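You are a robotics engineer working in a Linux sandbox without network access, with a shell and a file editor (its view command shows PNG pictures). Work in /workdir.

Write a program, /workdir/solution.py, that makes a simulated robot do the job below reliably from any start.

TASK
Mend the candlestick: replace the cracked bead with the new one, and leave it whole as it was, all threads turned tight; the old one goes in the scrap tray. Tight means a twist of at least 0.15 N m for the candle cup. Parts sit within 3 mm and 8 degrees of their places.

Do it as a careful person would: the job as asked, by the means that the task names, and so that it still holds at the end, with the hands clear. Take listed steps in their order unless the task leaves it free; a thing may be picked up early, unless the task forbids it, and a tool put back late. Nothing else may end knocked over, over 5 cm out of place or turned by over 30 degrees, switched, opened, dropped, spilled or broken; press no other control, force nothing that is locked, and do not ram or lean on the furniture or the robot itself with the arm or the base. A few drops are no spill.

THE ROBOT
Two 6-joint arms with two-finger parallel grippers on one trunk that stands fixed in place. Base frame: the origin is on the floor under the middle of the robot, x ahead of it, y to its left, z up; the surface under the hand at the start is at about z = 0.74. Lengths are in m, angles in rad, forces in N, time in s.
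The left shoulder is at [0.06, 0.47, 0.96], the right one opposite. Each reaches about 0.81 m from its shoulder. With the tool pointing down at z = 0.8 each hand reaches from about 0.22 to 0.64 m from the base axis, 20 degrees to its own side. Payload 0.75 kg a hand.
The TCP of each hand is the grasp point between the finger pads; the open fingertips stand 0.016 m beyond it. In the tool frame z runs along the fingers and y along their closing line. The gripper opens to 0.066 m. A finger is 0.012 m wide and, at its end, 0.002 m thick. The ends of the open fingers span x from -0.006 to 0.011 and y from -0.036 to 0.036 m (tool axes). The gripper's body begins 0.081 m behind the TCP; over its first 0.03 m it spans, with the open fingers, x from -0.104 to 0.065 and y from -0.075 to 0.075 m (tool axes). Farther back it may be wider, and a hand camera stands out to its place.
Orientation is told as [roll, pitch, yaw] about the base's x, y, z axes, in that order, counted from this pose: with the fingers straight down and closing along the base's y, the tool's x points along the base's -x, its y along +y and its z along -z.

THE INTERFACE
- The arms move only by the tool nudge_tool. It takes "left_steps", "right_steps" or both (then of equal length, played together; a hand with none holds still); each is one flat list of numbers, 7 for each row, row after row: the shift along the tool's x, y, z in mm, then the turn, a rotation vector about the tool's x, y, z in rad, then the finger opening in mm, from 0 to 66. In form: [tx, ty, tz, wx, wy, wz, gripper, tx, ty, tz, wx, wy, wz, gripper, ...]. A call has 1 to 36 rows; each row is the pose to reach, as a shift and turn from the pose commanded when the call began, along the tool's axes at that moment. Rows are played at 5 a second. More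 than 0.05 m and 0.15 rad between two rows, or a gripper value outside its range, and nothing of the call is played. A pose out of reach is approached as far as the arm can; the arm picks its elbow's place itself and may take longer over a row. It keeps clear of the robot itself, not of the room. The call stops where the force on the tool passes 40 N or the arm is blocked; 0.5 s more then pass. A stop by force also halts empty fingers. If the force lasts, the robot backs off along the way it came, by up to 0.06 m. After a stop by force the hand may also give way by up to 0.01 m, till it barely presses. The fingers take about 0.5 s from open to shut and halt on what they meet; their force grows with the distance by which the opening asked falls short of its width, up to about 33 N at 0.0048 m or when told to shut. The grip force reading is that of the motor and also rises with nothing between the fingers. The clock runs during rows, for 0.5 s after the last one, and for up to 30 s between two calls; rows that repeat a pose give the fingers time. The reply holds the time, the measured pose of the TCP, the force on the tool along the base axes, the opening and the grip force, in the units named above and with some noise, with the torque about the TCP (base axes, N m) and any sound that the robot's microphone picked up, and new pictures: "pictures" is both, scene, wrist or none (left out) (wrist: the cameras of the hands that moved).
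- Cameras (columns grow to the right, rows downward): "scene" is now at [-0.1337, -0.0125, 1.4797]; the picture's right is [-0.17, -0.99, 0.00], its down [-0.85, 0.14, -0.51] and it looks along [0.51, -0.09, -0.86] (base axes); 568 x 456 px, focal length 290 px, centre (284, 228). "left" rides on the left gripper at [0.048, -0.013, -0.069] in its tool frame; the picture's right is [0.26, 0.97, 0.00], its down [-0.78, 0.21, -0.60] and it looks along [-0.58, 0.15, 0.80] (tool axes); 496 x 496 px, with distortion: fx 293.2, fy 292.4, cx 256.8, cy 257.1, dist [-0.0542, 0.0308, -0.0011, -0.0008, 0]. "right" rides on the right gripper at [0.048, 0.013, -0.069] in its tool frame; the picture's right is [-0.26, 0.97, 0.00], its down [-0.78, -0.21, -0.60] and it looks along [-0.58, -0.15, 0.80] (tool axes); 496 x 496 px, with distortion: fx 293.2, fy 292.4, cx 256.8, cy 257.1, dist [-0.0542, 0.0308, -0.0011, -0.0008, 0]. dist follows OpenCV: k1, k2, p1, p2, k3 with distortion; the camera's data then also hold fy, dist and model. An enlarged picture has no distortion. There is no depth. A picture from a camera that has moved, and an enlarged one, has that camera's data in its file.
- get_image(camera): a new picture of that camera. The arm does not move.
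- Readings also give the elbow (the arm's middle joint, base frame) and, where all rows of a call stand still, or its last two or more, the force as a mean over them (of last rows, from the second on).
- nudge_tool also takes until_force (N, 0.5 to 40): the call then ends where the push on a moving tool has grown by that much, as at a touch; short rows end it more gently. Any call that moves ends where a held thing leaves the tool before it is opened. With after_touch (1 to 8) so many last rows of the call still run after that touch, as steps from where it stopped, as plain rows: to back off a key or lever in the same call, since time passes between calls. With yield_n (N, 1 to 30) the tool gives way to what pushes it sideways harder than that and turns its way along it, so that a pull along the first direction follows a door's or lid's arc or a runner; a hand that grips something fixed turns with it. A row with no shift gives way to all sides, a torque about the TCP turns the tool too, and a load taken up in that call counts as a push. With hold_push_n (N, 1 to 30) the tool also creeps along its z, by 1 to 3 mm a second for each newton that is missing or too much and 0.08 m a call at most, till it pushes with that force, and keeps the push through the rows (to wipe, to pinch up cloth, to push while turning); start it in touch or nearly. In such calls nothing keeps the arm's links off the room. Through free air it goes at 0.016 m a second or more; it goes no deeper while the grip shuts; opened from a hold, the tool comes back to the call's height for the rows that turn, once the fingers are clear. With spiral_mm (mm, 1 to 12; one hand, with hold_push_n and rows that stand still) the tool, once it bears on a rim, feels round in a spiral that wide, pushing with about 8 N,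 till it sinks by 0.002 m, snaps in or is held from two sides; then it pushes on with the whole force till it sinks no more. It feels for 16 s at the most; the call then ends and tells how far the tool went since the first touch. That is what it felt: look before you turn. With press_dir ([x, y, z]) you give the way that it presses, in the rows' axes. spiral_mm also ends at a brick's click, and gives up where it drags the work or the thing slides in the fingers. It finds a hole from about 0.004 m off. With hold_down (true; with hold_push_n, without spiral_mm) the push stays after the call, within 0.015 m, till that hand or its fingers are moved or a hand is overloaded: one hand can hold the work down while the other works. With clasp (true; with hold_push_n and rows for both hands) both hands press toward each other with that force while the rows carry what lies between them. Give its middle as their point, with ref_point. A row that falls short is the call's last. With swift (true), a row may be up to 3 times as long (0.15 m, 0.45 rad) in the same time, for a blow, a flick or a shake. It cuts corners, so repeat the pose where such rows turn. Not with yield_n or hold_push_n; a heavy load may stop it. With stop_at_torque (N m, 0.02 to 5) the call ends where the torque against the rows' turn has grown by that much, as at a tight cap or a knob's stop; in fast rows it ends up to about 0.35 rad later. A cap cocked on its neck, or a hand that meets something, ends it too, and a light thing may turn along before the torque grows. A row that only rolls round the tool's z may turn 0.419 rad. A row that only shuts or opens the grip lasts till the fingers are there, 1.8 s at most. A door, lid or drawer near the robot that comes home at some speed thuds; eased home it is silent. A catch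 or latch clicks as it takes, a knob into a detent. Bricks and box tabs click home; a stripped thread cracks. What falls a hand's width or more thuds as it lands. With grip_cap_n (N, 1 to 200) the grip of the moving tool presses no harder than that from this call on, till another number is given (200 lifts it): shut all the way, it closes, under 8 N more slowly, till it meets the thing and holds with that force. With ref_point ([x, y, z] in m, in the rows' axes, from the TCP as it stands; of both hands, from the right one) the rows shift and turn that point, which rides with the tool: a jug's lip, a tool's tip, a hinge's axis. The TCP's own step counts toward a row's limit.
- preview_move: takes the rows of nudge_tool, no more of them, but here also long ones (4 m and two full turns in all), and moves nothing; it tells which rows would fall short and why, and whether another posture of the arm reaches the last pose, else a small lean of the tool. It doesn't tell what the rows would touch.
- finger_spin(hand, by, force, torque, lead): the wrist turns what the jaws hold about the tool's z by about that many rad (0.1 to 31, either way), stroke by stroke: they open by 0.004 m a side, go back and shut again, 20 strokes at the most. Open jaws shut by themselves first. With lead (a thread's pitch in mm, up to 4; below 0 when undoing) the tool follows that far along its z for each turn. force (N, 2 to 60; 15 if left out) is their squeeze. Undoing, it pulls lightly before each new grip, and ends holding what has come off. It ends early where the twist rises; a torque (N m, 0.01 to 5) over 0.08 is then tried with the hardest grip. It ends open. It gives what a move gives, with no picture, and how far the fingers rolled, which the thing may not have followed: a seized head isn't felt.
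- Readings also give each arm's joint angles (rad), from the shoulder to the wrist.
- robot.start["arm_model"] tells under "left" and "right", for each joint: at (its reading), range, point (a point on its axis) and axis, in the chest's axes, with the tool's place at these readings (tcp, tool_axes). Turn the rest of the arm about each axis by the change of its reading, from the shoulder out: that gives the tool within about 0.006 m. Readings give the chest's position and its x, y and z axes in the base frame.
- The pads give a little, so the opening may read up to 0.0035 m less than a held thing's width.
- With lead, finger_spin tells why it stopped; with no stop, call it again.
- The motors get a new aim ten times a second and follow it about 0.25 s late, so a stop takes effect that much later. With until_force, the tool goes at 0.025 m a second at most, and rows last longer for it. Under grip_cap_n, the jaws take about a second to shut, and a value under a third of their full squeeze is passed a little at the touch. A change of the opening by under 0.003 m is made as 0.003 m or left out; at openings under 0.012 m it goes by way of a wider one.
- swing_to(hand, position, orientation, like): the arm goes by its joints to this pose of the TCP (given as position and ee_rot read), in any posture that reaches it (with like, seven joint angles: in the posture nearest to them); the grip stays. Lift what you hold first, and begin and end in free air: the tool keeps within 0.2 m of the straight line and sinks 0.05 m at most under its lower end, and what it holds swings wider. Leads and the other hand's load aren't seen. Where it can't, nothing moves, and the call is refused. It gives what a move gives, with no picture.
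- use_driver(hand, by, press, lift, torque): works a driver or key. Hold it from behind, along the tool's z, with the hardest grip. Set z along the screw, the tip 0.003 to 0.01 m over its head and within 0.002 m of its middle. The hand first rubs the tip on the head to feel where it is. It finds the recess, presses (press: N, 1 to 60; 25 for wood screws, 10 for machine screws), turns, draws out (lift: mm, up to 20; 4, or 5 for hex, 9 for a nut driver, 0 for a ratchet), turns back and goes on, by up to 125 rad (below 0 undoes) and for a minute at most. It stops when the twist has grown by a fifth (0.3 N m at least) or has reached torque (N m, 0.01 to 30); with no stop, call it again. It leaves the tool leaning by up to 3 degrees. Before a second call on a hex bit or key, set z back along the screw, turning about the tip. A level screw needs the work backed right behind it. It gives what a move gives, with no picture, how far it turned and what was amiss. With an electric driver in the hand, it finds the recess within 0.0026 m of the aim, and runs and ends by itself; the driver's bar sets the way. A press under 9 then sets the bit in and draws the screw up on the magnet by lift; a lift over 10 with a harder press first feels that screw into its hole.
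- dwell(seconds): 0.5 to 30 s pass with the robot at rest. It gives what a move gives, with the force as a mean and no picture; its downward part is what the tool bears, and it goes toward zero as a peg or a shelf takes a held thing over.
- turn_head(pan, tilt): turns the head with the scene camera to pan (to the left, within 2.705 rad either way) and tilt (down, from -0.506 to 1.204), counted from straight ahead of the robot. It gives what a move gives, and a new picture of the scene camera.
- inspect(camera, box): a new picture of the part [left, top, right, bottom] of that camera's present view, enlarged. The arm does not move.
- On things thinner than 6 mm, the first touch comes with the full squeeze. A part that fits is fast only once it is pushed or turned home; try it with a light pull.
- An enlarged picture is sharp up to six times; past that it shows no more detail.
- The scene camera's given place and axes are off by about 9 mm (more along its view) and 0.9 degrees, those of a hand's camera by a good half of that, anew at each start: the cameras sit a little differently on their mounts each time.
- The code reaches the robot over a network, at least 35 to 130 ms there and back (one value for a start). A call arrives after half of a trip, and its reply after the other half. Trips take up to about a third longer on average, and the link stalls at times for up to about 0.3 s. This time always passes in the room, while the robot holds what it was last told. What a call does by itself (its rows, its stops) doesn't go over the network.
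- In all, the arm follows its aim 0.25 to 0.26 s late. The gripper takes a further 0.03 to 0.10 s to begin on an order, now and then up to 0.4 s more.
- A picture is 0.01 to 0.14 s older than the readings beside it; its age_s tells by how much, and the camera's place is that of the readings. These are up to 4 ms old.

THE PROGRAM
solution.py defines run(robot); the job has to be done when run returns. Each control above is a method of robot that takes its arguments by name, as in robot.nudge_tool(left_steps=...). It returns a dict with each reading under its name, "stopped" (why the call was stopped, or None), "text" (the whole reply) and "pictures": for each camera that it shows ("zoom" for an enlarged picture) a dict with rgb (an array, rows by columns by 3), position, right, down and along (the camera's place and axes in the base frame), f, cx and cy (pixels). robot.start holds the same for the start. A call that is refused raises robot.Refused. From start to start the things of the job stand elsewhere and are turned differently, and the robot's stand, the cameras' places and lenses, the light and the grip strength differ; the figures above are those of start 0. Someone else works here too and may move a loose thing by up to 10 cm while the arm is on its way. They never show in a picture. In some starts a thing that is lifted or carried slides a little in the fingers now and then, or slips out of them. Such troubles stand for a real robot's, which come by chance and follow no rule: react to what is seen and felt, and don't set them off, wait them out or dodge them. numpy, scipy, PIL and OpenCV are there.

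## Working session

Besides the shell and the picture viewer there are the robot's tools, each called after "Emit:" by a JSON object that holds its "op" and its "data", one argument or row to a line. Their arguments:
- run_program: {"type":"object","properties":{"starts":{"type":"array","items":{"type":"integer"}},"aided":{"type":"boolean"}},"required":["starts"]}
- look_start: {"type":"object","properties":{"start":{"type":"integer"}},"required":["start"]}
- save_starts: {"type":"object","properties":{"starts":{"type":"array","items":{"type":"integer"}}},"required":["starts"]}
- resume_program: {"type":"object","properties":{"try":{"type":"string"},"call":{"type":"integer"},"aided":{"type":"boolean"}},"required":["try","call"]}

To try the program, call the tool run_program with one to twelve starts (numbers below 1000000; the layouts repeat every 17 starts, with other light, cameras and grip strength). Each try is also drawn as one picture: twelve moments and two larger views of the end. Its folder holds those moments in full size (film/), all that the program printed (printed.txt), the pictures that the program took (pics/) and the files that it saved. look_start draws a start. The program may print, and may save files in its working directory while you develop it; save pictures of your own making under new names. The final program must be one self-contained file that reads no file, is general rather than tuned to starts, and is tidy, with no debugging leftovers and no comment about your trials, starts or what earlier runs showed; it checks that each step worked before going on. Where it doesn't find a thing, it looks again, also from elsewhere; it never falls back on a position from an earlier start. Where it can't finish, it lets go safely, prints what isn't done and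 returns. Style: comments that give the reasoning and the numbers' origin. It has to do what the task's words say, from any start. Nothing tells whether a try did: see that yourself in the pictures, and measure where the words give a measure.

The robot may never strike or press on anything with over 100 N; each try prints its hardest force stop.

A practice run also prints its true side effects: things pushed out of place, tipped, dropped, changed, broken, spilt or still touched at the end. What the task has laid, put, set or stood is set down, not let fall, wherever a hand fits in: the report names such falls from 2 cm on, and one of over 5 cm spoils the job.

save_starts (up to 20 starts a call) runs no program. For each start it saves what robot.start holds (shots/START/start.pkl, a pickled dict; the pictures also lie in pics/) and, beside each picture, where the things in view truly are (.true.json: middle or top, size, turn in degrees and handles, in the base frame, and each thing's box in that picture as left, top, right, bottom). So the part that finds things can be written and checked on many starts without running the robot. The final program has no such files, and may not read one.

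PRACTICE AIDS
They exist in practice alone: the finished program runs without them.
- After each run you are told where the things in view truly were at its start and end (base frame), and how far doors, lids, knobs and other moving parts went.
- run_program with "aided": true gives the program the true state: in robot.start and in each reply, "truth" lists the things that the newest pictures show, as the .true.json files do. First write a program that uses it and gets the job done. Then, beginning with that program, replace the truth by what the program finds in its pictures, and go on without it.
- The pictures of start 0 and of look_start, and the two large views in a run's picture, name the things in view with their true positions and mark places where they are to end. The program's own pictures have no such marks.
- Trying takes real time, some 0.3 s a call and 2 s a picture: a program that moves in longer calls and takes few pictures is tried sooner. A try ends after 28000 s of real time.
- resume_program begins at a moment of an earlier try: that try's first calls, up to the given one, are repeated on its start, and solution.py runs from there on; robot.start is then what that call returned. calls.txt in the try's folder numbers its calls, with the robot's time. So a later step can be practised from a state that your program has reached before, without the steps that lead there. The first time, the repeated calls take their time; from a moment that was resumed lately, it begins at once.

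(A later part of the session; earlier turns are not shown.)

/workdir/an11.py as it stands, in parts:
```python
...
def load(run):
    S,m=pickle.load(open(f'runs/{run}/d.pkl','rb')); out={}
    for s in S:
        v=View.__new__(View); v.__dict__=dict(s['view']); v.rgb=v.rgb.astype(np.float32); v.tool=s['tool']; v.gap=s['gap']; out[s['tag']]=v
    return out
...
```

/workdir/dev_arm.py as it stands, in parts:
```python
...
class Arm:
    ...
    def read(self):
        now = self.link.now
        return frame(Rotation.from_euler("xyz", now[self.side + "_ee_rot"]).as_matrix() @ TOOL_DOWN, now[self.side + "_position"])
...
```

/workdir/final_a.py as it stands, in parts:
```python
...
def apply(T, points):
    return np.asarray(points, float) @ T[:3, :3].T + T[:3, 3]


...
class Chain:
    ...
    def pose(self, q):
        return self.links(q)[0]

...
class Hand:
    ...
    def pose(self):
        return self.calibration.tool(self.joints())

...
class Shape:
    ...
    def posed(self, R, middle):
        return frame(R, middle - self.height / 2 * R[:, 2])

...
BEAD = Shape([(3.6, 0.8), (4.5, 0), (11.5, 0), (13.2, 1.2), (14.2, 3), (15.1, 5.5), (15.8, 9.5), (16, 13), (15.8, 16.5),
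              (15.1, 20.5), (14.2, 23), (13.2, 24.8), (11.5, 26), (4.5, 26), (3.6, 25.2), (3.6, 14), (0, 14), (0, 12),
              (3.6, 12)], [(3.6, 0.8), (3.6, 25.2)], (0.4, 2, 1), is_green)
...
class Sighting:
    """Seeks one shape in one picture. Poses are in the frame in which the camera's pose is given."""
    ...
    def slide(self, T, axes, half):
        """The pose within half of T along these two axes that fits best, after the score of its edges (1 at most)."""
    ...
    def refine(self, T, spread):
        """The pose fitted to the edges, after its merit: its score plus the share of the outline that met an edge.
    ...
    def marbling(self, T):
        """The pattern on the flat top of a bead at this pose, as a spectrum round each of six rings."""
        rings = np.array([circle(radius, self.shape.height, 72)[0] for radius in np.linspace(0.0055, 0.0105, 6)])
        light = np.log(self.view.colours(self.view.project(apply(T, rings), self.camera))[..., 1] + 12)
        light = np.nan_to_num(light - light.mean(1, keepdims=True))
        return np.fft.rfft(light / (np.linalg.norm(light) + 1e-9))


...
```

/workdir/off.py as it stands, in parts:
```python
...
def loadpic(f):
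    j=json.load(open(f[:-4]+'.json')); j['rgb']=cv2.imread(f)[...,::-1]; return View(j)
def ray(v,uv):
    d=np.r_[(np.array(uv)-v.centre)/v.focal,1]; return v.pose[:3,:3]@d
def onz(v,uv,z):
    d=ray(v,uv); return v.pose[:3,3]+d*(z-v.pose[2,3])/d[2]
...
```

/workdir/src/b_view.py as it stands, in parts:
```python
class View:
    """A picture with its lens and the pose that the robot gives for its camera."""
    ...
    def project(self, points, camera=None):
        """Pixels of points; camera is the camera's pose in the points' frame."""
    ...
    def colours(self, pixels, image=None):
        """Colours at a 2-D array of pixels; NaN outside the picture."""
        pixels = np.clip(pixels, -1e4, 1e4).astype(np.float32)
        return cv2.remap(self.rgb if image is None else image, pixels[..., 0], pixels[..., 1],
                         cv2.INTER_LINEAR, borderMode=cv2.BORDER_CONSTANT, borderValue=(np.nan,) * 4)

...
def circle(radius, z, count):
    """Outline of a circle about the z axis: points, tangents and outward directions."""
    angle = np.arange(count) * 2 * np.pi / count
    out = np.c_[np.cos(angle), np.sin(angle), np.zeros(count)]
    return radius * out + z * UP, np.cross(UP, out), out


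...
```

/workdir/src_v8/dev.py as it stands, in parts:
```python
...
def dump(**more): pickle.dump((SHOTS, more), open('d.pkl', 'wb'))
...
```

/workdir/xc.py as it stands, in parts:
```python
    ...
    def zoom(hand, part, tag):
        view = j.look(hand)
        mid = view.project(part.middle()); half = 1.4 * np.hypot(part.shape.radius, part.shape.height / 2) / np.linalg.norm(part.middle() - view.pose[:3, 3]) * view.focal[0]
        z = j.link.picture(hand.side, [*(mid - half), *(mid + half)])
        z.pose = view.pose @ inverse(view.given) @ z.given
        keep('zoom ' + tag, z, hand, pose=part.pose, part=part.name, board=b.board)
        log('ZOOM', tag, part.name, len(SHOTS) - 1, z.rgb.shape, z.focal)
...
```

```bash
cd /workdir; ls runs/043_start928/film; awk '$1>=170' runs/043_start928/calls.txt | awk '{printf "%s:%d:%s ", $1,$2,substr($4,1,3)}' | fold -w 200; echo; python3 - <<'E'
import json,glob,numpy as np
for f in sorted(glob.glob('/workdir/runs/043_start928/pics/*.json'))[-62:]:
    j=json.load(open(f)); print(f.split('/')[-1][:-5], np.round(j['position'],3), np.round(j['along'],2), end=' | ')
E
```

```text
00_0s.png
01_29s.png
02_57s.png
03_95s.png
04_129s.png
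05_197s.png
06_254s.png
07_353s.png
08_442s.png
09_616s.png
10_726s.png
11_834s.png
170:378:nud 171:380:nud 172:380:get 173:382:nud 174:385:nud 175:385:get 176:389:nud 177:391:nud 178:391:swi 179:395:nud 180:395:get 181:401:nud 182:401:swi 183:406:nud 184:406:get 185:407:ins 186:419:
nud 187:419:get 188:421:nud 189:423:nud 190:424:nud 191:426:nud 192:428:nud 193:428:get 194:430:nud 195:433:nud 196:433:get 197:442:nud 198:442:get 199:448:nud 200:448:get 201:451:nud 202:451:get 203:
453:nud 204:453:get 205:455:nud 206:455:get 207:457:nud 208:458:nud 209:460:nud 210:462:nud 211:469:nud 212:469:get 213:478:nud 214:478:get 215:481:nud 216:483:nud 217:483:get 218:486:nud 219:487:nud 
220:489:nud 221:492:nud 222:493:get 223:493:ins 224:496:ins 225:503:nud 226:504:get 227:506:nud 228:508:nud 229:510:nud 230:510:get 231:512:nud 232:516:nud 233:516:get 234:525:nud 235:528:nud 236:528:
get 237:535:nud 238:535:get 239:537:nud 240:540:nud 241:542:nud 242:544:nud 243:546:nud 244:549:nud 245:551:nud 246:553:nud 247:553:get 248:555:nud 249:557:nud 250:559:nud 251:561:nud 252:563:nud 253:
565:nud 254:567:nud 255:569:nud 256:569:get 257:571:nud 258:573:nud 259:575:nud 260:576:nud 261:578:nud 262:580:nud 263:581:nud 264:583:nud 265:583:get 266:585:nud 267:586:nud 268:588:nud 269:589:nud 
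270:591:nud 271:592:nud 272:594:nud 273:595:nud 274:598:nud 275:606:nud 276:606:get 277:613:nud 278:613:get 279:616:nud 280:618:nud 281:620:nud 282:621:nud 283:623:nud 284:625:nud 285:627:nud 286:629:
nud 287:629:get 288:633:nud 289:634:nud 290:636:nud 291:639:nud 292:639:get 293:639:ins 294:644:ins 295:649:nud 296:650:get 297:652:nud 298:653:nud 299:655:nud 300:657:nud 301:658:nud 302:660:nud 303:
662:nud 304:664:nud 305:666:nud 306:668:nud 307:670:nud 308:671:nud 309:673:nud 310:674:nud 311:676:nud 312:678:nud 313:678:get 314:680:nud 315:681:nud 316:682:nud 317:684:nud 318:685:nud 319:687:nud 
320:688:nud 321:690:nud 322:692:nud 323:695:nud 324:695:get 325:704:nud 326:707:nud 327:707:get 328:713:nud 329:713:get 330:715:nud 331:716:nud 332:719:nud 333:720:swi 334:725:nud 335:726:nud 336:726:
get 337:728:swi 338:730:nud 339:730:get 340:736:nud 341:737:nud 342:740:nud 343:741:swi 344:746:nud 345:747:nud 346:748:get 347:749:swi 348:752:nud 349:752:get 350:758:nud 351:758:get 352:759:nud 353:
761:nud 354:763:nud 355:764:swi 356:770:nud 357:771:nud 358:771:get 359:772:swi 360:775:nud 361:775:get 362:781:nud 363:781:get 364:782:nud 365:783:nud 366:786:nud 367:787:swi 368:792:nud 369:793:nud 
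370:793:get 371:795:swi 372:798:nud 373:799:nud 374:799:get 375:801:nud 376:802:nud 377:802:get 378:804:nud 379:805:nud 380:805:get 381:807:nud 382:808:nud 383:808:get 384:810:nud 385:811:nud 386:811:
get 387:813:nud 388:814:nud 389:814:get 390:816:nud 391:817:nud 392:817:get 393:819:nud 394:820:nud 395:820:get 396:822:nud 397:823:nud 398:824:nud 399:826:nud 400:827:nud 401:834:nud 
188_right [ 0.44  -0.213  0.883] [ 0.6  -0.14 -0.78] | 191_left [0.482 0.091 0.833] [ 0.87  0.15 -0.47] | 196_left [0.414 0.066 0.994] [ 0.52  0.21 -0.83] | 198_left [0.482 0.226 0.972] [ 0.17 -0.59 -0.79] | 199_zoom [0.482 0.226 0.972] [ 0.17 -0.59 -0.79] | 200_zoom [0.482 0.226 0.972] [ 0.17 -0.59 -0.79] | 203_left [0.435 0.088 0.849] [ 0.78  0.42 -0.46] | 207_left [0.437 0.086 0.81 ] [ 0.78  0.42 -0.46] | 210_left [0.436 0.086 0.848] [ 0.78  0.42 -0.46] | 216_left [0.408 0.161 0.994] [ 0.51 -0.29 -0.81] | 220_right [ 0.572 -0.301  0.967] [ 0.24  0.57 -0.78] | 221_zoom [ 0.572 -0.301  0.967] [ 0.24  0.57 -0.78] | 224_right [ 0.524 -0.027  0.833] [ 0.97  0.1  -0.21] | 230_right [ 0.526 -0.032  0.792] [ 0.97  0.11 -0.21] | 233_right [ 0.526 -0.032  0.826] [ 0.97  0.11 -0.21] | 236_right [ 0.275 -0.032  0.87 ] [0.22 0.97 0.09] | 238_left [0.344 0.21  0.931] [-0.1  -0.83 -0.56] | 240_left [0.349 0.172 0.931] [-0.14 -0.84 -0.52] | 242_left [0.348 0.16  0.931] [-0.13 -0.84 -0.52] | 244_left [0.348 0.143 0.932] [-0.13 -0.85 -0.51] | 251_left [0.35  0.143 0.932] [-0.14 -0.85 -0.51] | 253_left [0.309 0.083 0.882] [ 0.42 -0.4  -0.81] | 256_left [0.306 0.081 0.848] [ 0.43 -0.39 -0.82] | 261_left [0.352 0.159 0.972] [-0.01 -0.61 -0.79] | 262_zoom [0.352 0.159 0.972] [-0.01 -0.61 -0.79] | 263_zoom [0.352 0.159 0.972] [-0.01 -0.61 -0.79] | 266_left [0.307 0.083 0.882] [ 0.42 -0.4  -0.82] | 270_left [0.307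 0.083 0.842] [ 0.42 -0.39 -0.82] | 273_left [0.306 0.083 0.882] [ 0.42 -0.39 -0.82] | 277_left [0.382 0.11  0.883] [-0.56 -0.82  0.16] | 279_right [ 0.341 -0.103  0.935] [-0.13  0.79 -0.59] | 289_right [ 0.34  -0.065  0.946] [-0.18  0.77 -0.61] | 298_right [ 0.332 -0.059  0.941] [-0.16  0.78 -0.6 ] | 308_right [ 0.328 -0.044  0.936] [-0.16  0.78 -0.61] | 319_right [ 0.325 -0.046  0.933] [-0.15  0.77 -0.62] | 321_right [ 0.292 -0.078  0.889] [ 0.41  0.37 -0.83] | 331_right [ 0.284 -0.087  0.85 ] [ 0.42  0.35 -0.84] | 336_right [ 0.244 -0.151  0.966] [ 0.41  0.38 -0.83] | 337_zoom [ 0.244 -0.151  0.966] [ 0.41  0.38 -0.83] | 338_zoom [ 0.244 -0.151  0.966] [ 0.41  0.38 -0.83] | 341_right [ 0.282 -0.093  0.883] [ 0.43  0.37 -0.82] | 358_right [ 0.282 -0.09   0.842] [ 0.46  0.38 -0.8 ] | 370_right [ 0.282 -0.09   0.881] [ 0.46  0.37 -0.81] | 373_right [ 0.352 -0.034  0.862] [-0.53  0.85  0.04] | 375_left [0.347 0.214 0.909] [-0.13 -0.9  -0.43] | 383_right [ 0.352 -0.034  0.862] [-0.53  0.85  0.04] | 386_right [ 0.336 -0.053  0.858] [-0.52  0.85  0.05] | 393_right [ 0.335 -0.053  0.858] [-0.52  0.85  0.05] | 396_right [ 0.338 -0.053  0.858] [-0.52  0.85  0.05] | 398_left [0.334 0.195 0.912] [-0.13 -0.88 -0.45] | 406_right [ 0.338 -0.052  0.858] [-0.52  0.85  0.05] | 409_right [ 0.338 -0.051  0.858] [-0.53  0.85  0.06] | 411_left [0.336 0.196 0.911] [-0.12 -0.88 -0.45] | 418_right [ 0.339 -0.051  0.858] [-0.53  0.85  0.06] | 422_right [ 0.298 -0.101  0.888] [-0.57  0.76 -0.32] | 426_right [ 0.298 -0.101  0.888] [-0.57  0.76 -0.32] | 431_right [ 0.299 -0.1    0.888] [-0.57  0.76 -0.32] | 435_right [ 0.299 -0.1    0.888] [-0.57  0.76 -0.32] | 439_right [ 0.299 -0.1    0.888] [-0.57  0.76 -0.32] | 443_right [ 0.299 -0.1    0.888] [-0.57  0.76 -0.32] | 447_right [ 0.299 -0.1    0.888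] [-0.57  0.76 -0.32] | 451_right [ 0.299 -0.1    0.888] [-0.57  0.76 -0.32] | 
```

```bash
cd /workdir; cat mont.py | head -20; ls runs/043_start928/pics | grep zoom.png | tr '\n' ' '; python3 - <<'E'
import cv2,glob,numpy as np
d='/workdir/runs/043_start928/pics/'
def mont(names,out,cols=5,s=300):
    ims=[]
    for n in names:
        f=glob.glob(d+f'{n:03d}_*.png')[0]; im=cv2.resize(cv2.imread(f),(s,s)); cv2.putText(im,f.split('/')[-1][:-4],(4,16),0,0.55,(0,255,255),2); ims.append(im)
    while len(ims)%cols: ims.append(0*ims[0])
    cv2.imwrite(out,np.vstack([np.hstack(ims[i:i+cols]) for i in range(0,len(ims),cols)]))
z=sorted(int(f.split('/')[-1][:3]) for f in glob.glob(d+'*zoom.png'))
mont([z[2],191,196,200,203,210,216,221,224,233,236,244,253,263,273,277,319,338,370,373],'/workdir/m.png')
E
```

```text
import sys
from PIL import Image, ImageDraw
# usage: mont.py cols size files...
cols=int(sys.argv[1]); sz=int(sys.argv[2]); fs=sys.argv[3:]
rows=(len(fs)+cols-1)//cols
W=Image.new('RGB',(cols*sz,rows*sz))
for i,f in enumerate(fs):
    im=Image.open(f).convert('RGB'); k=sz/max(im.size); im=im.resize((int(im.width*k),int(im.height*k)),Image.LANCZOS)
    ImageDraw.Draw(im).text((3,3),f.split('/')[-1],fill=(255,255,0))
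    W.paste(im,((i%cols)*sz,(i//cols)*sz))
W.save('/workdir/m.png')
008_zoom.png 034_zoom.png 038_zoom.png 039_zoom.png 199_zoom.png 200_zoom.png 221_zoom.png 262_zoom.png 263_zoom.png 337_zoom.png 338_zoom.png 
```

View /workdir/m.png

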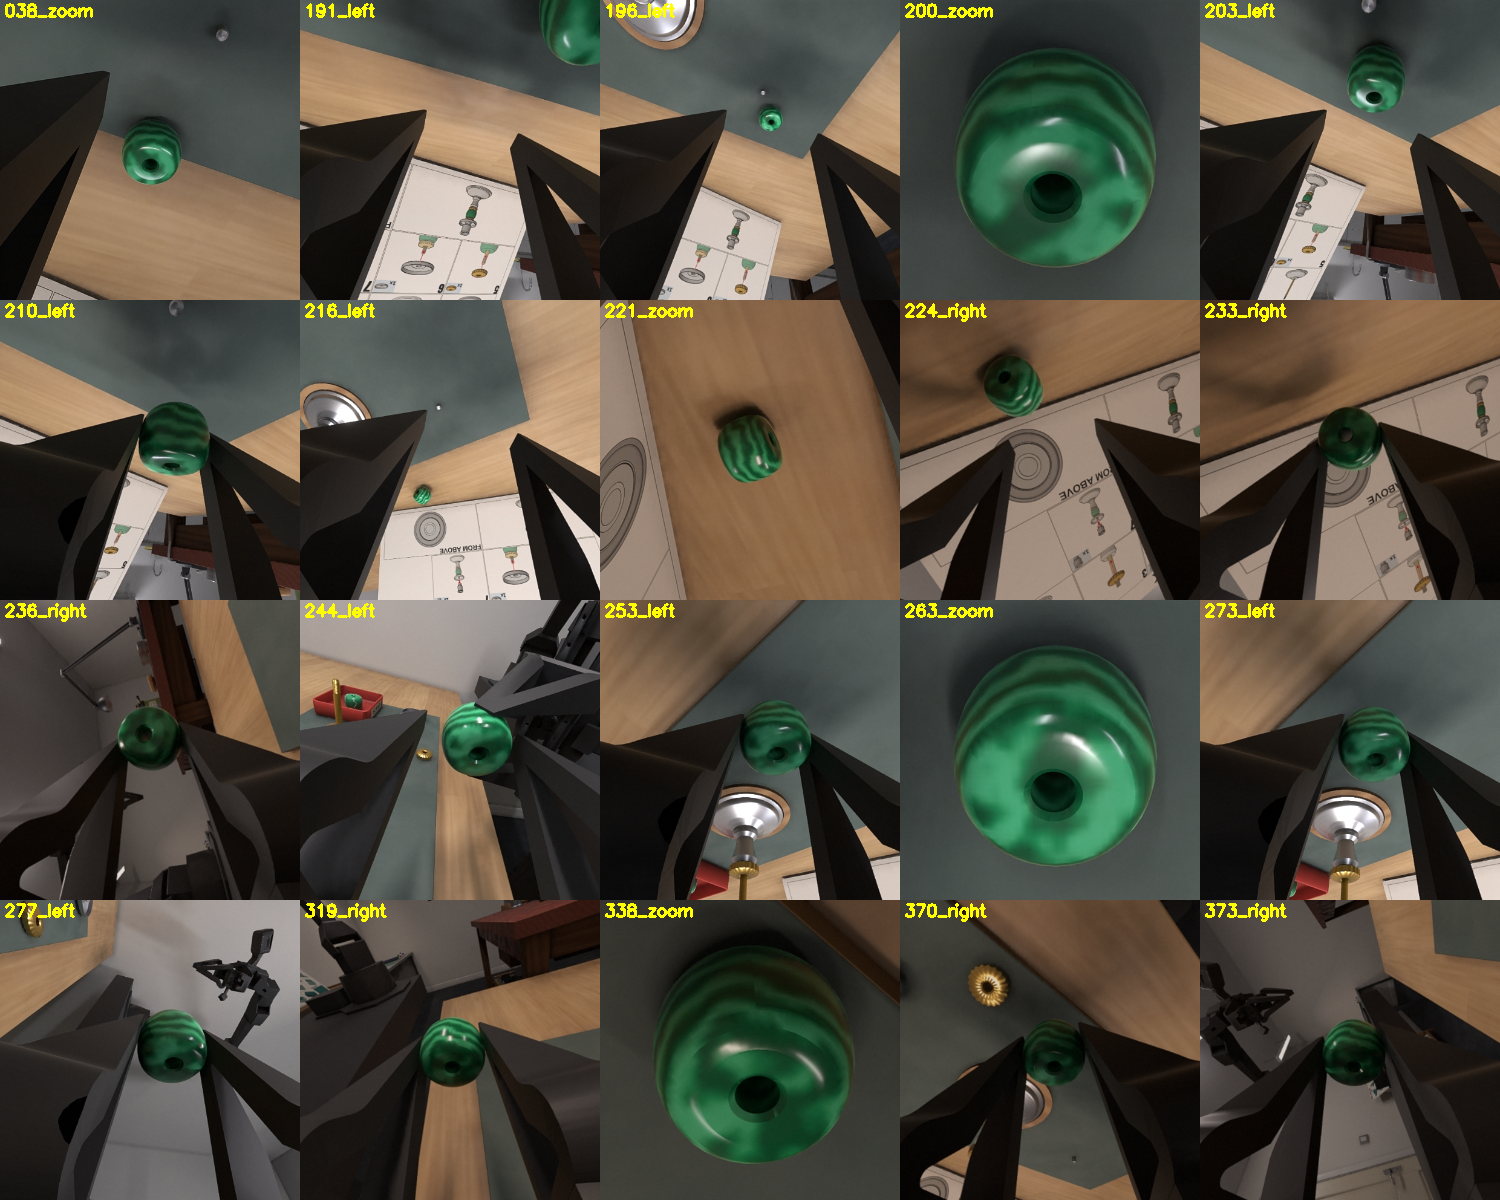

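```bash
cd /workdir; cat off.py; cat > an32.py <<'E'
exec(open('/workdir/off.py').read())
d='/workdir/runs/043_start928/pics/'
def load(n):
    f=glob.glob(d+f'{n:03d}_*.json')[0]; j=json.load(open(f)); j['rgb']=cv2.imread(f[:-4]+'png')[...,::-1]; return View(j)
faces={}; strips=[]
for n in (39,200,263,338):
    v=load(n); ray=v.pose[:3,:3]@np.r_[(np.array(v.rgb.shape[1::-1])/2-v.centre)/v.focal,1]
    s=Sighting(v,v.pose,BEAD); best=None
    for z in np.arange(0.745,0.79,0.005):
        p=v.pose[:3,3]+ray*(z-v.pose[2,3])/ray[2]
        _,T=s.slide(BEAD.posed(np.eye(3),p),np.eye(3)[:2],0.003)
        m,T=s.refine(T,[0.002,0.002,0.003,0.05,0.05])
        if best is None or m>best[0]: best=(m,T)
    T=best[1]; faces[n]=s.marbling(T); print(n,round(best[0],2),v.rgb.shape)
    rings=np.array([circle(r,BEAD.height,360)[0] for r in np.linspace(0.004,0.014,60)])
    strips.append(cv2.resize(v.colours(v.project(apply(T,rings)))[...,::-1],(1080,150)))
for a in faces: print(a,[round(float(np.fft.irfft((faces[a]*faces[b].conj()).sum(0)).max()),2) for b in faces])
cv2.imwrite('/workdir/m.png',np.vstack(strips))
E
python3 an32.py
```

```text
# offline helpers
import pickle,sys,glob,json,os
for f in sorted(glob.glob('/workdir/src/[a-h]_*.py')): exec(compile(open(f).read(),f,'exec'))
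np.set_printoptions(precision=4, suppress=True, linewidth=170)
def mm(v): return np.round(np.asarray(v)*1000,1)
def draw(img,uv,col=(255,0,255),k=1,r=12):
    for u in uv:
        if np.all(np.abs(u)<1e4): cv2.circle(img,(int(round((u[0]+.5)*k*16-8)),int(round((u[1]+.5)*k*16-8))),r,col,-1,cv2.LINE_AA,4)
def tile(imgs,cols,path='/workdir/m.png',size=None):
    if size: imgs=[cv2.resize(i,(size,int(size*i.shape[0]/i.shape[1])),interpolation=cv2.INTER_AREA) for i in imgs]
    h=max(i.shape[0] for i in imgs); w=max(i.shape[1] for i in imgs)
    W=np.zeros((h*((len(imgs)+cols-1)//cols),w*cols,3),np.uint8)
    for k,i in enumerate(imgs): W[(k//cols)*h:(k//cols)*h+i.shape[0],(k%cols)*w:(k%cols)*w+i.shape[1]]=i
    cv2.imwrite(path,W[...,::-1])
def loadpic(f):
    j=json.load(open(f[:-4]+'.json')); j['rgb']=cv2.imread(f)[...,::-1]; return View(j)
def ray(v,uv):
    d=np.r_[(np.array(uv)-v.centre)/v.focal,1]; return v.pose[:3,:3]@d
def onz(v,uv,z):
    d=ray(v,uv); return v.pose[:3,3]+d*(z-v.pose[2,3])/d[2]
def rundir(n): return glob.glob(f'/workdir/runs/{int(n):03d}_*')[0] if str(n).isdigit() else '/workdir/runs/'+n
class Shots:
    def __init__(s,n): s.S,s.more=pickle.load(open(rundir(n)+'/d.pkl','rb'))
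    def __len__(s): return len(s.S)
    def __getitem__(s,k):
        d=s.S[k]; v=View.__new__(View); v.__dict__=dict(d['view']); v.rgb=cv2.imdecode(v.rgb,1).astype(np.float32); v.meta=d; return v
def label(im,t): cv2.putText(im,str(t),(5,16),0,0.5,(255,255,0),1,cv2.LINE_AA); return im
def crop(v,point,half,size=300,gamma=0.7,camera=None,outline=None):
    cam=v.pose if camera is None else camera
    mid=v.project(point,cam); k=size/2/(half/np.linalg.norm(point-cam[:3,3])*v.focal[0])
    M=np.array([[k,0,size/2-k*mid[0]],[0,k,size/2-k*mid[1]]])
    im=cv2.warpAffine((255*(v.rgb/255)**gamma).astype(np.uint8),M,(size,size),flags=cv2.INTER_CUBIC)
    if outline is not None:
        shape,T=outline; c=inverse(T)@cam; draw(im,(v.project(shape.outline(c[:3,3])[0],c)-mid)*k+size/2,r=12)
    return im
def true_of(m,name):
    for t in m['truth'] or []:
        n=t['name']
        if n=='gilt collar' and 'centre' in t: n='lower collar' if abs(t['centre'][2]-.8105)<.002 else 'upper collar'
        if n==name and 'centre' in t: return t
def true_origin(S):
    for s in S.S:
        t=s.get('truth') and true_of(s,'repair board')
        if t: return np.array(t['centre'])*[1,1,0]+BOARD_TOP*UP
def true_point(m,t,O=None):
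    b=true_of(m,'repair board'); O=np.array(b['centre'])*[1,1,0]+BOARD_TOP*UP if b else O
    return apply(m['board'],np.array(t['centre'])-O)
39 1.62 (496, 496, 3)
200 1.51 (496, 496, 3)
263 1.6 (496, 496, 3)
338 1.49 (496, 496, 3)
39 [1.0, 0.78, 0.73, 0.38]
200 [0.78, 1.0, 0.7, 0.56]
263 [0.73, 0.7, 1.0, 0.43]
338 [0.38, 0.56, 0.43, 1.0][ WARN:0@1.994] global loadsave.cpp:1063 imwrite_ Unsupported depth image for selected encoder is fallbacked to CV_8U.
```

View /workdir/m.png

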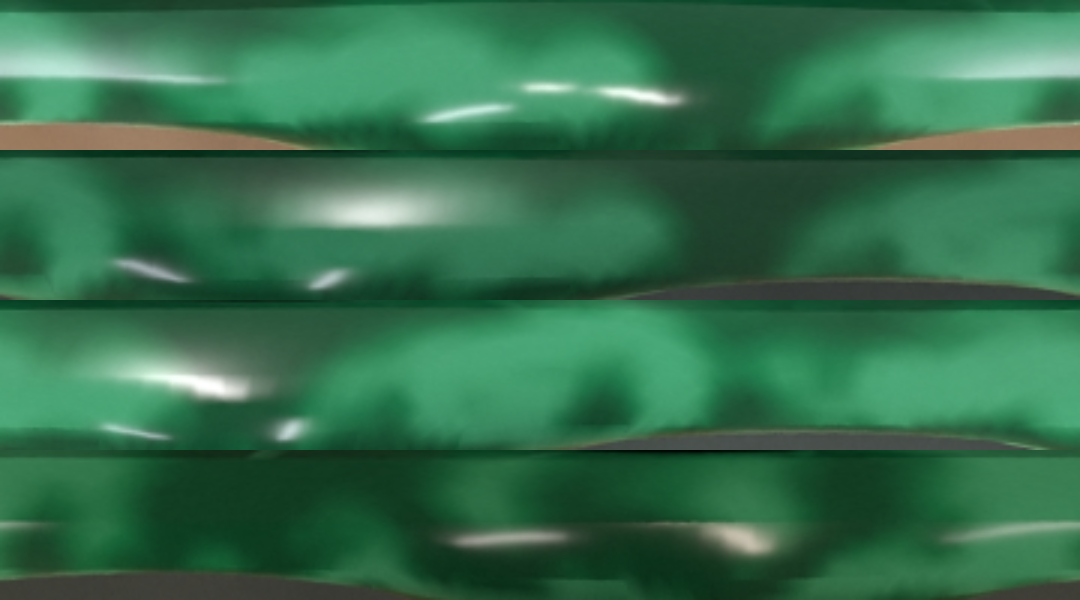

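```bash
cd /workdir; cat > an33.py <<'E'
exec(open('/workdir/off.py').read())
import pickle
items=[]
for d in sorted(glob.glob('/workdir/runs/04[23]_*')+glob.glob('/workdir/runs/03[01]_*')+glob.glob('/workdir/runs/029_*')):
    for f in sorted(glob.glob(d+'/pics/*zoom.png')):
        v=loadpic(f)
        if v.rgb.shape[0]!=v.rgb.shape[1]: continue
        s=Sighting(v,v.pose,BEAD)
        if s.coloured.mean()<0.25: continue
        best=None
        for z in np.arange(0.745,0.79,0.01):
            p=onz(v,np.array(v.rgb.shape[1::-1])/2,z)
            _,T=s.slide(BEAD.posed(np.eye(3),p),np.eye(3)[:2],0.003)
            m,T=s.refine(T,[0.002,0.002,0.003,0.05,0.05])
            if best is None or m>best[0]: best=(m,T)
        if best[0]<1.2: continue
        rings=np.array([circle(r,BEAD.height,72)[0] for r in np.linspace(0.0055,0.0105,6)])
        items.append((d.split('/')[-1],f.split('/')[-1][:3],v.colours(v.project(apply(best[1],rings)))))
pickle.dump(items,open('faces.pkl','wb')); print(len(items))
E
timeout 550 python3 an33.py; cat > an34.py <<'E'
import pickle,numpy as np
I=pickle.load(open('/workdir/faces.pkl','rb'))
def spec(l):
    l=np.nan_to_num(l-l.mean(1,keepdims=True)); return np.fft.rfft(l/(np.linalg.norm(l)+1e-9))
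F={'logG':lambda c:np.log(c[...,1]+12),'G-R':lambda c:c[...,1]-c[...,0],'log(G-R)':lambda c:np.log(np.maximum(c[...,1]-c[...,0],0)+12),
 'lin':lambda c:np.maximum(c[...,1]**2.2-c[...,0]**2.2,0)**(1/2.2),'loglin':lambda c:np.log(np.maximum(c[...,1]**2.2-c[...,0]**2.2,0)**(1/2.2)+12)}
for k,f in F.items():
    S=[spec(f(c)) for _,_,c in I]
    C=np.array([[np.fft.irfft((a*b.conj()).sum(0)).max() for b in S] for a in S])
    same=[C[i,j] for i in range(len(I)) for j in range(i) if I[i][0]==I[j][0]]
    print(k,np.round(sorted(same),2)); print('   all',np.histogram(C[np.tril_indices(len(I),-1)],np.arange(0.2,1.01,0.05))[0])
E
python3 an34.py
```

```text
45
logG [0.32 0.37 0.4  0.42 0.43 0.44 0.44 0.45 0.46 0.47 0.48 0.49 0.51 0.51
 0.54 0.56 0.56 0.6  0.64 0.64 0.66 0.68 0.68 0.69 0.7  0.72 0.73 0.79
 0.79 0.84 0.85 0.86 0.88 0.89 0.89 0.99]
   all [ 50  55  61  72 101  63  36  25   8  15  30  99 147 122  70  15]
G-R [0.23 0.24 0.25 0.31 0.32 0.33 0.35 0.35 0.42 0.42 0.43 0.44 0.45 0.48
 0.48 0.48 0.54 0.56 0.57 0.59 0.59 0.61 0.69 0.69 0.72 0.8  0.8  0.8
 0.81 0.82 0.82 0.85 0.86 0.96 0.96 1.  ]
   all [ 16  52  67  85 103  94  88  81  73  86  81  70  43  19  12  15]
log(G-R) [0.2  0.2  0.29 0.3  0.32 0.32 0.33 0.35 0.37 0.39 0.39 0.4  0.42 0.43
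 0.44 0.45 0.49 0.5  0.5  0.53 0.54 0.55 0.57 0.65 0.7  0.72 0.74 0.74
 0.75 0.76 0.76 0.76 0.86 0.93 0.94 0.99]
   all [ 22  64  93  92 110  99  82  92  77  84  57  45  28  14   8  13]
lin [0.34 0.39 0.41 0.43 0.44 0.45 0.47 0.47 0.48 0.48 0.48 0.48 0.75 0.75
 0.75 0.76 0.77 0.82 0.84 0.87 0.89 0.92 0.94 0.94 0.95 0.95 0.97 0.97
 0.97 0.98 0.98 0.98 0.98 0.98 0.98 0.99]
   all [ 15  43  60  98 126  82  23   3   0   0   2   7  19  63 234 207]
loglin [0.32 0.32 0.39 0.45 0.46 0.46 0.47 0.48 0.48 0.48 0.52 0.54 0.76 0.76
 0.77 0.77 0.77 0.79 0.84 0.88 0.9  0.91 0.92 0.93 0.94 0.95 0.97 0.97
 0.97 0.97 0.98 0.98 0.98 0.98 0.98 0.99]
   all [ 15  39  61  97 111  96  26   6   2   4  10  37  58  41 162 219]
```

```bash
cd /workdir && ls && wc -l src/*.py && cat mk.sh && cat ed.py
```

```text
__pycache__
an1.py
an10.py
an11.py
an12.py
an13.py
an14.py
an15.py
an16.py
an17.py
an18.py
an19.py
an2.py
an20.py
an21.py
an22.py
an23.py
an24.py
an25.py
an26.py
an27.py
an28.py
an29.py
an3.py
an30.py
an31.py
an32.py
an33.py
an34.py
an4.py
an5.py
an6.py
an7.py
an8.py
an9.py
d1.txt
d2.txt
dev_arm.py
dry.py
ed.py
ev.sh
faces.pkl
final_a.py
kin.py
lib0.py
m.png
m1.png
mk.sh
mont.py
none.py
off.py
pics
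plot.py
reg.pkl
rep.sh
runs
sh.py
shots
solution.py
src
src_v4
src_v5
src_v6
src_v7
src_v8
start0
t.py
t2.py
t3.py
t4.py
t5.py
t6.py
t7.py
t8.py
vis0.py
x1.py
x2.py
x3.py
x4.py
x40.py
x41.py
x42.py
x43.py
x44.py
x45.py
x5.py
x6.py
x7.py
x8.py
x9.py
xa.py
xb.py
xc.py
xs.py
   145 src/a_base.py
   191 src/b_view.py
    91 src/c_calib.py
   268 src/d_hand.py
   162 src/dev.py
   210 src/e_parts.py
    61 src/f_scene.py
   360 src/g_bench.py
   651 src/h_job.py
    10 src/i_run.py
  2149 total
#!/bin/bash
# dev build: core + dev helpers + the given experiment (+ checkpoint file)
cd /workdir; cat src/[a-z]_*.py src/dev.py > solution.py
if [ -n "$2" ]; then echo "BLOB='$(cat $2)'" >> solution.py; fi
cat $1 >> solution.py; python3 -m py_compile solution.py
def sub(path, old, new, cnt=1):
    path='/workdir/src/'+path; s=open(path).read(); assert old in s, (path, old); open(path,'w').write(s.replace(old,new,cnt) if cnt else s.replace(old,new))
def between(path, a, b, new):
    path='/workdir/src/'+path; s=open(path).read(); i=s.index(a); k=s.index(b,i) if b else len(s); open(path,'w').write(s[:i]+new+s[k:])
A,B,C,D,E,F,G,H,I,DEV='a_base.py b_view.py c_calib.py d_hand.py e_parts.py f_scene.py g_bench.py h_job.py i_run.py dev.py'.split()
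```

```bash
cd /workdir && cat src/d_hand.py
```

```text
class Trouble(Exception):
    """The job can't go on."""


class Setback(Exception):
    """A step went wrong, and may be tried anew."""


class Link:
    """The robot, with its newest readings."""

    def __init__(self, robot):
        self.robot, self.now = robot, robot.start
        self.hands = []
        self.gains = {}     # for each camera, the factors on red, green and blue that undo its colour cast

    def call(self, control, **arguments):
        reply = getattr(self.robot, control)(**arguments)
        if "right_position" in reply:
            self.now = reply
        return reply

    def picture(self, camera, box=None):
        if box is None:
            view = View(self.call("get_image", camera=camera)["pictures"][camera])
        else:
            view = View(self.call("inspect", camera=camera, box=[int(b) for b in box])["pictures"]["zoom"])
        view.tint(self.gains.get(camera, np.ones(3)))
        return view

    def balance(self, camera, view, board):
        """Learn a camera's colour cast from the first picture of the board, whose hue is known."""
        if camera not in self.gains:
            grid = np.stack(np.meshgrid(*[np.linspace(-half, half, 30) for half in BOARD_HALF], [0.0]), -1)
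            colours = view.colours(view.project(apply(board, grid[:, :, 0]))).reshape(-1, 3)
            colours = colours[colours.mean(1) > 45]     # neither outside the picture nor on the black fingers
            if len(colours) > 150:
                self.gains[camera] = BOARD_HUE / np.median(colours / colours.mean(1)[:, None], 0)
                view.tint(self.gains[camera])


class Hand:
    """Moves one hand to true poses, in spite of its soft and sticking joints.

    A joint rests anywhere within a band around its sagged command: it moves only once the command
    leads by the band's half width. So each row is worked out in joint space, with that lead added
    in the direction each joint has to go. Middle and width of each band are learnt on the way.
    """
    SAG = np.array([0, 0.003, 0.003, 0, 0, 0])                          # rad per N m of weight
    HALF_BAND = np.array([0.003, 0.014, 0.006, 0.002, 0.002, 0.002])    # rad, measured in slow sweeps
    SCATTER = np.array([0.0015, 0.003, 0.004, 0.002, 0.003, 0.002])     # rad, where a joint comes to rest
    STIFFNESS = np.array([43, 265, 227, 10.4, 37, 8])                   # N m per rad, from lag against torque

    def __init__(self, link, side):
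        self.link, self.side = link, side
        link.hands.append(self)
        self.chain = Chain(link.robot.start, side)
        self.calibration = Calibration(self.chain)
        self.aim = self.reading()       # the pose last commanded, in the robot's own terms
        self.aim_is_known = False       # not at the start, nor after a stop
        self.opening = min(66.0, 1000 * self.gap())
        self.band = np.c_[np.zeros(6), self.HALF_BAND]
        self.band_cov = np.array([np.diag([(1.5 * s) ** 2, (0.25 * h) ** 2])
                                  for s, h in zip(self.SCATTER, self.HALF_BAND)])
        self.fingers_seen = 0
        self.part = self.held = None    # what it holds, and that part's pose in tool axes
        self.aside = tool_pose([0.30, 0.40 if side == "left" else -0.40, 1.0], 0.0)

    def value(self, name):
        return self.link.now[f"{self.side}_{name}"]

    def gap(self):
        return self.value("finger_gap")

    def torque(self):
        """The twist (N m) of a clockwise roll, less the 0.03 N m that the wrist's own friction takes."""
        return -np.dot(self.value("wrist_torque"), self.reading()[:3, 2]) - 0.03

    def reading(self):
        return frame(Rotation.from_euler("xyz", self.value("ee_rot")).as_matrix() @ TOOL_DOWN, self.value("position"))

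    def joints(self):
        """Joint angles; worked back from the pose, which is read more finely than they are."""
        coarse = np.array(self.value("joint angles"))[self.chain.used]
        fine = self.chain.joints(self.reading(), coarse)
        return coarse if fine is None else fine

    def pose(self):
        return self.calibration.tool(self.joints())

    def heading(self, point):
        """The direction from the shoulder to this point: at that yaw the wrist's roll is in its middle."""
        return np.arctan2(*(point - self.chain.shoulder)[1::-1])

    def twist(self, T):
        """How far a pose is turned about the vertical from its heading."""
        return wrapped(np.arctan2(-T[0, 1], T[1, 1]) - self.heading(T[:3, 3]))

    def room(self, q):
        """Radians to spare before a joint's stop, a stretched elbow or a straight wrist, where the arm fails."""
        return min(q[2] - 0.25, q[4] - 0.15, (q - self.chain.range[:, 0]).min(), (self.chain.range[:, 1] - q).min())

    def posture(self, T):
        """The joint readings for this true pose with the wrist bent its usual way, or None."""
        chain, q = self.chain, self.chain.at.copy()
        q[0] += chain.axes[0, 2] * (self.heading(T[:3, 3]) - self.heading(chain.tool[:3, 3]))
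        q[5] += chain.axes[5, 2] * (self.twist(T) - self.twist(chain.tool))
        q = self.calibration.joints(T, q)
        if q is not None and q[4] < 0:
            q = self.calibration.joints(T, q * [1, 1, 1, 1, -1, 1] + [0, 0, 0, np.pi, 0, np.pi])
        return None if q is None or self.room(wrapped(q)) < 0.1 else wrapped(q)

    def strain(self, T):
        """0 for a pose that the arm takes with ease, up to 1 at its limits, and infinite beyond."""
        q = self.posture(T)
        # with the elbow bent by under 0.8 rad, the hand comes to rest up to 10 mm off
        return np.inf if q is None else max(0.0, (0.5 - self.room(q)) / 0.4, (1.0 - q[2]) / 0.65) ** 2

    def command_for(self, q, lead):
        """The pose to command so that the joints rest at q; lead runs from -1 to 1 across each band."""
        return self.chain.pose(q - self.SAG * self.chain.weight(q) - self.band[:, 0] + lead * self.band[:, 1])

    def play(self, aims, **options):
        """Send commanded poses as rows: 36 in a call, and under 0.05 m and 0.15 rad (swift: 0.45) apart."""
        poses = [self.aim]
        for aim in aims:
            last = poses[-1]
            distance, angle = apart(last, aim)
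            count = int(max(distance / 0.045, angle / (0.42 if options.get("swift") else 0.14))) + 1
            poses += [between(last, aim, (k + 1) / count, 0.0) for k in range(count)]
        for first in range(1, len(poses), 36):
            batch, rows = poses[first:first + 36], []
            for aim in batch:
                step = inverse(self.aim) @ aim
                rows += [*(1000 * step[:3, 3]), *turn_of(step[:3, :3]), self.opening]
            reply = self.link.call("nudge_tool", **{f"{self.side}_steps": [float(v) for v in rows]}, **options)
            self.aim = batch[-1]
            distance, angle = apart(self.aim, self.reading())
            if reply["stopped"] or distance > 0.05 or angle > 0.2:
                for hand in self.link.hands if reply["stopped"] else [self]:    # a stop slackens both arms
                    hand.aim, hand.aim_is_known = hand.command_for(hand.joints(), 0), False
                raise Setback(f"the {self.side} arm stopped short ({reply['stopped']})")

    def swing(self, goal):
        """A move in free air. As it names its goal outright, the command is known after it."""
        rpy = Rotation.from_matrix(goal[:3, :3] @ TOOL_DOWN.T).as_euler("xyz")
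        self.link.call("swing_to", hand=self.side, position=[float(v) for v in goal[:3, 3]],
                       orientation=[float(v) for v in rpy])
        self.aim, self.aim_is_known = goal, True

    def line(self, goals, stride, pace=0.12):
        """Poses, row by row, on straight lines through these goals. The wrist rolls through its middle."""
        poses = [self.pose()]
        for goal in goals:
            start = poses[-1]
            spin = self.twist(goal) - self.twist(start) + self.heading(goal[:3, 3]) - self.heading(start[:3, 3])
            spin *= goal[2, 2] < -0.8
            distance, angle = apart(start, between(start, goal, 0.1, spin))
            rows = int(np.ceil(10 * max(distance / stride, angle / pace, 0.001)))
            poses += [between(start, goal, (row + 1) / rows, spin) for row in range(rows)]
        return poses[1:]

    def route(self, poses):
        """Joint readings from here along these poses, or None if the arm can't follow them."""
        route = [self.joints()]
        least = min(0.0, self.room(route[0]) - 0.05)
        for pose in poses:
            q = self.calibration.joints(pose, route[-1])
            if q is None or self.room(q) < least or np.abs(q - route[-1]).max() > 0.4:
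                return None
            route.append(q)
        return np.array(route)

    def arcs(self, goals):
        """Joint readings, row by row, that go evenly from goal to goal; None if one is out of reach.

        Between two good postures, this way comes near no stop and no straight wrist.
        """
        route = [self.joints()]
        for goal in goals:
            q = self.posture(goal)
            if q is None:
                return None
            distance, angle = apart(self.chain.pose(route[-1]), self.chain.pose(q))
            rows = int(np.ceil(max(distance / 0.022, angle / 0.12, np.abs(q - route[-1]).max() / 0.12)))
            route += list(np.linspace(route[-1], q, rows + 1)[1:])
        return np.array(route + route[-1:])

    def move(self, *goals, stride=0.02, pace=0.12, free=True):
        """Go in straight lines through these true poses, by stride (m) and pace (rad) a row."""
        route = self.route(self.line(goals, stride, pace))
        if route is None:
            raise Setback(f"the {self.side} arm can't reach its goal")
        self.follow(route, swift=pace > 0.14, free=free)

    def ways(self, route):
        """For each step along these joint readings, the way that each joint has last gone."""
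        ways, way, mark = [], np.zeros(6), route[0]
        for q in route[1:]:
            moves = np.abs(q - mark) > 0.0006       # a joint with less to go is left where it sticks
            way, mark = np.where(moves, np.sign(q - mark), way), np.where(moves, q, mark)
            ways.append(way)
        return ways

    def follow(self, route, swift=False, free=True):
        """Go along these joint readings. With free, nothing is touched, so the miss teaches the bands."""
        ways = self.ways(route)
        # first take up the bands, and at the end go back toward their middles, where the arm stays put
        aims = [self.command_for(route[0], 0.7 * ways[0]), *map(self.command_for, route[1:], ways)]
        self.play(aims + [aims[-1], self.command_for(route[-1], 0.3 * ways[-1])], swift=swift)
        if free:
            self.learn_bands(self.joints() - route[-1], ways[-1], np.abs(route[-1] - route[0])[:5].max())

    def learn_bands(self, miss, way, travel):
        for j in range(6):
            cov = self.band_cov[j] + np.diag([0.03 + 2 * travel ** 2, 0.002]) * self.SCATTER[j] ** 2
            if way[j]:
                seen = np.array([1.0, -way[j]])
                gain = cov @ seen / (seen @ cov @ seen + self.SCATTER[j] ** 2)
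                self.band[j] += gain * np.clip(miss[j], -4 * self.SCATTER[j], 4 * self.SCATTER[j])
                cov = cov - np.outer(gain, seen @ cov)
            self.band_cov[j] = cov

    def miss(self, goal):
        """Sideways and upward distance (m) and angle (rad) from the goal."""
        now = self.pose()
        off = now[:3, 3] - goal[:3, 3]
        return np.hypot(off[0], off[1]), off[2], apart(now, goal)[1]

    def settle(self, goal, sideways, upright, stride=0.01, pace=0.12):
        """Move and correct until the hand rests about this near the goal; the demand eases as tries go by."""
        for tries in range(8):
            self.move(goal, stride=stride, pace=pace)
            across, up, angle = self.miss(goal)
            if max(across / sideways, abs(up) / upright, angle / 0.01) < 1 + 0.15 * tries:
                return

    def press(self, goal, newtons):
        """Bear down with about this force on something that keeps the hand just short of the goal."""
        q = self.calibration.joints(goal, self.joints())
        give = self.chain.jacobian(q)[1].T @ np.r_[-newtons * UP, np.zeros(3)] / self.STIFFNESS
        aim = self.command_for(q + give, np.sign(give) * [0, 1, 1, 0, 1, 0])
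        self.play([between(self.aim, aim, share, 0.0) for share in (0.25, 0.5, 0.75, 1, 1)])

    def grip(self, opening, force=None):
        """Set the opening (mm); with force (N), the squeeze is held to that."""
        self.opening = opening
        self.play([self.aim] * 2, **({} if force is None else {"grip_cap_n": force}))

    def look(self, board):
        """A picture from this hand's camera, with its true pose and its true seat on the hand."""
        view = self.link.picture(self.side)
        self.link.balance(self.side, view, board)
        nominal = inverse(self.reading()) @ view.given
        if self.fingers_seen < 2 and self.part is None and self.gap() > 0.03:
            self.fingers_seen += self.calibration.see_fingers(view, nominal, self.gap())
        view.sees_board = self.calibration.see_board(view, nominal, self.joints(), board)
        view.mount = self.calibration.mount(nominal)
        return view

    def enlarge(self, view, point, half):
        """A new picture of what lies within half of this point, from where the hand took that view."""
        middle, pixels = view.project(point), half * view.focal[0] / np.linalg.norm(point - view.pose[:3, 3])
        close = self.link.picture(self.side, np.clip([middle - pixels, middle + pixels], 0, len(view.rgb)).ravel())
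        close.pose = view.pose @ inverse(view.given) @ close.given
        return close
```

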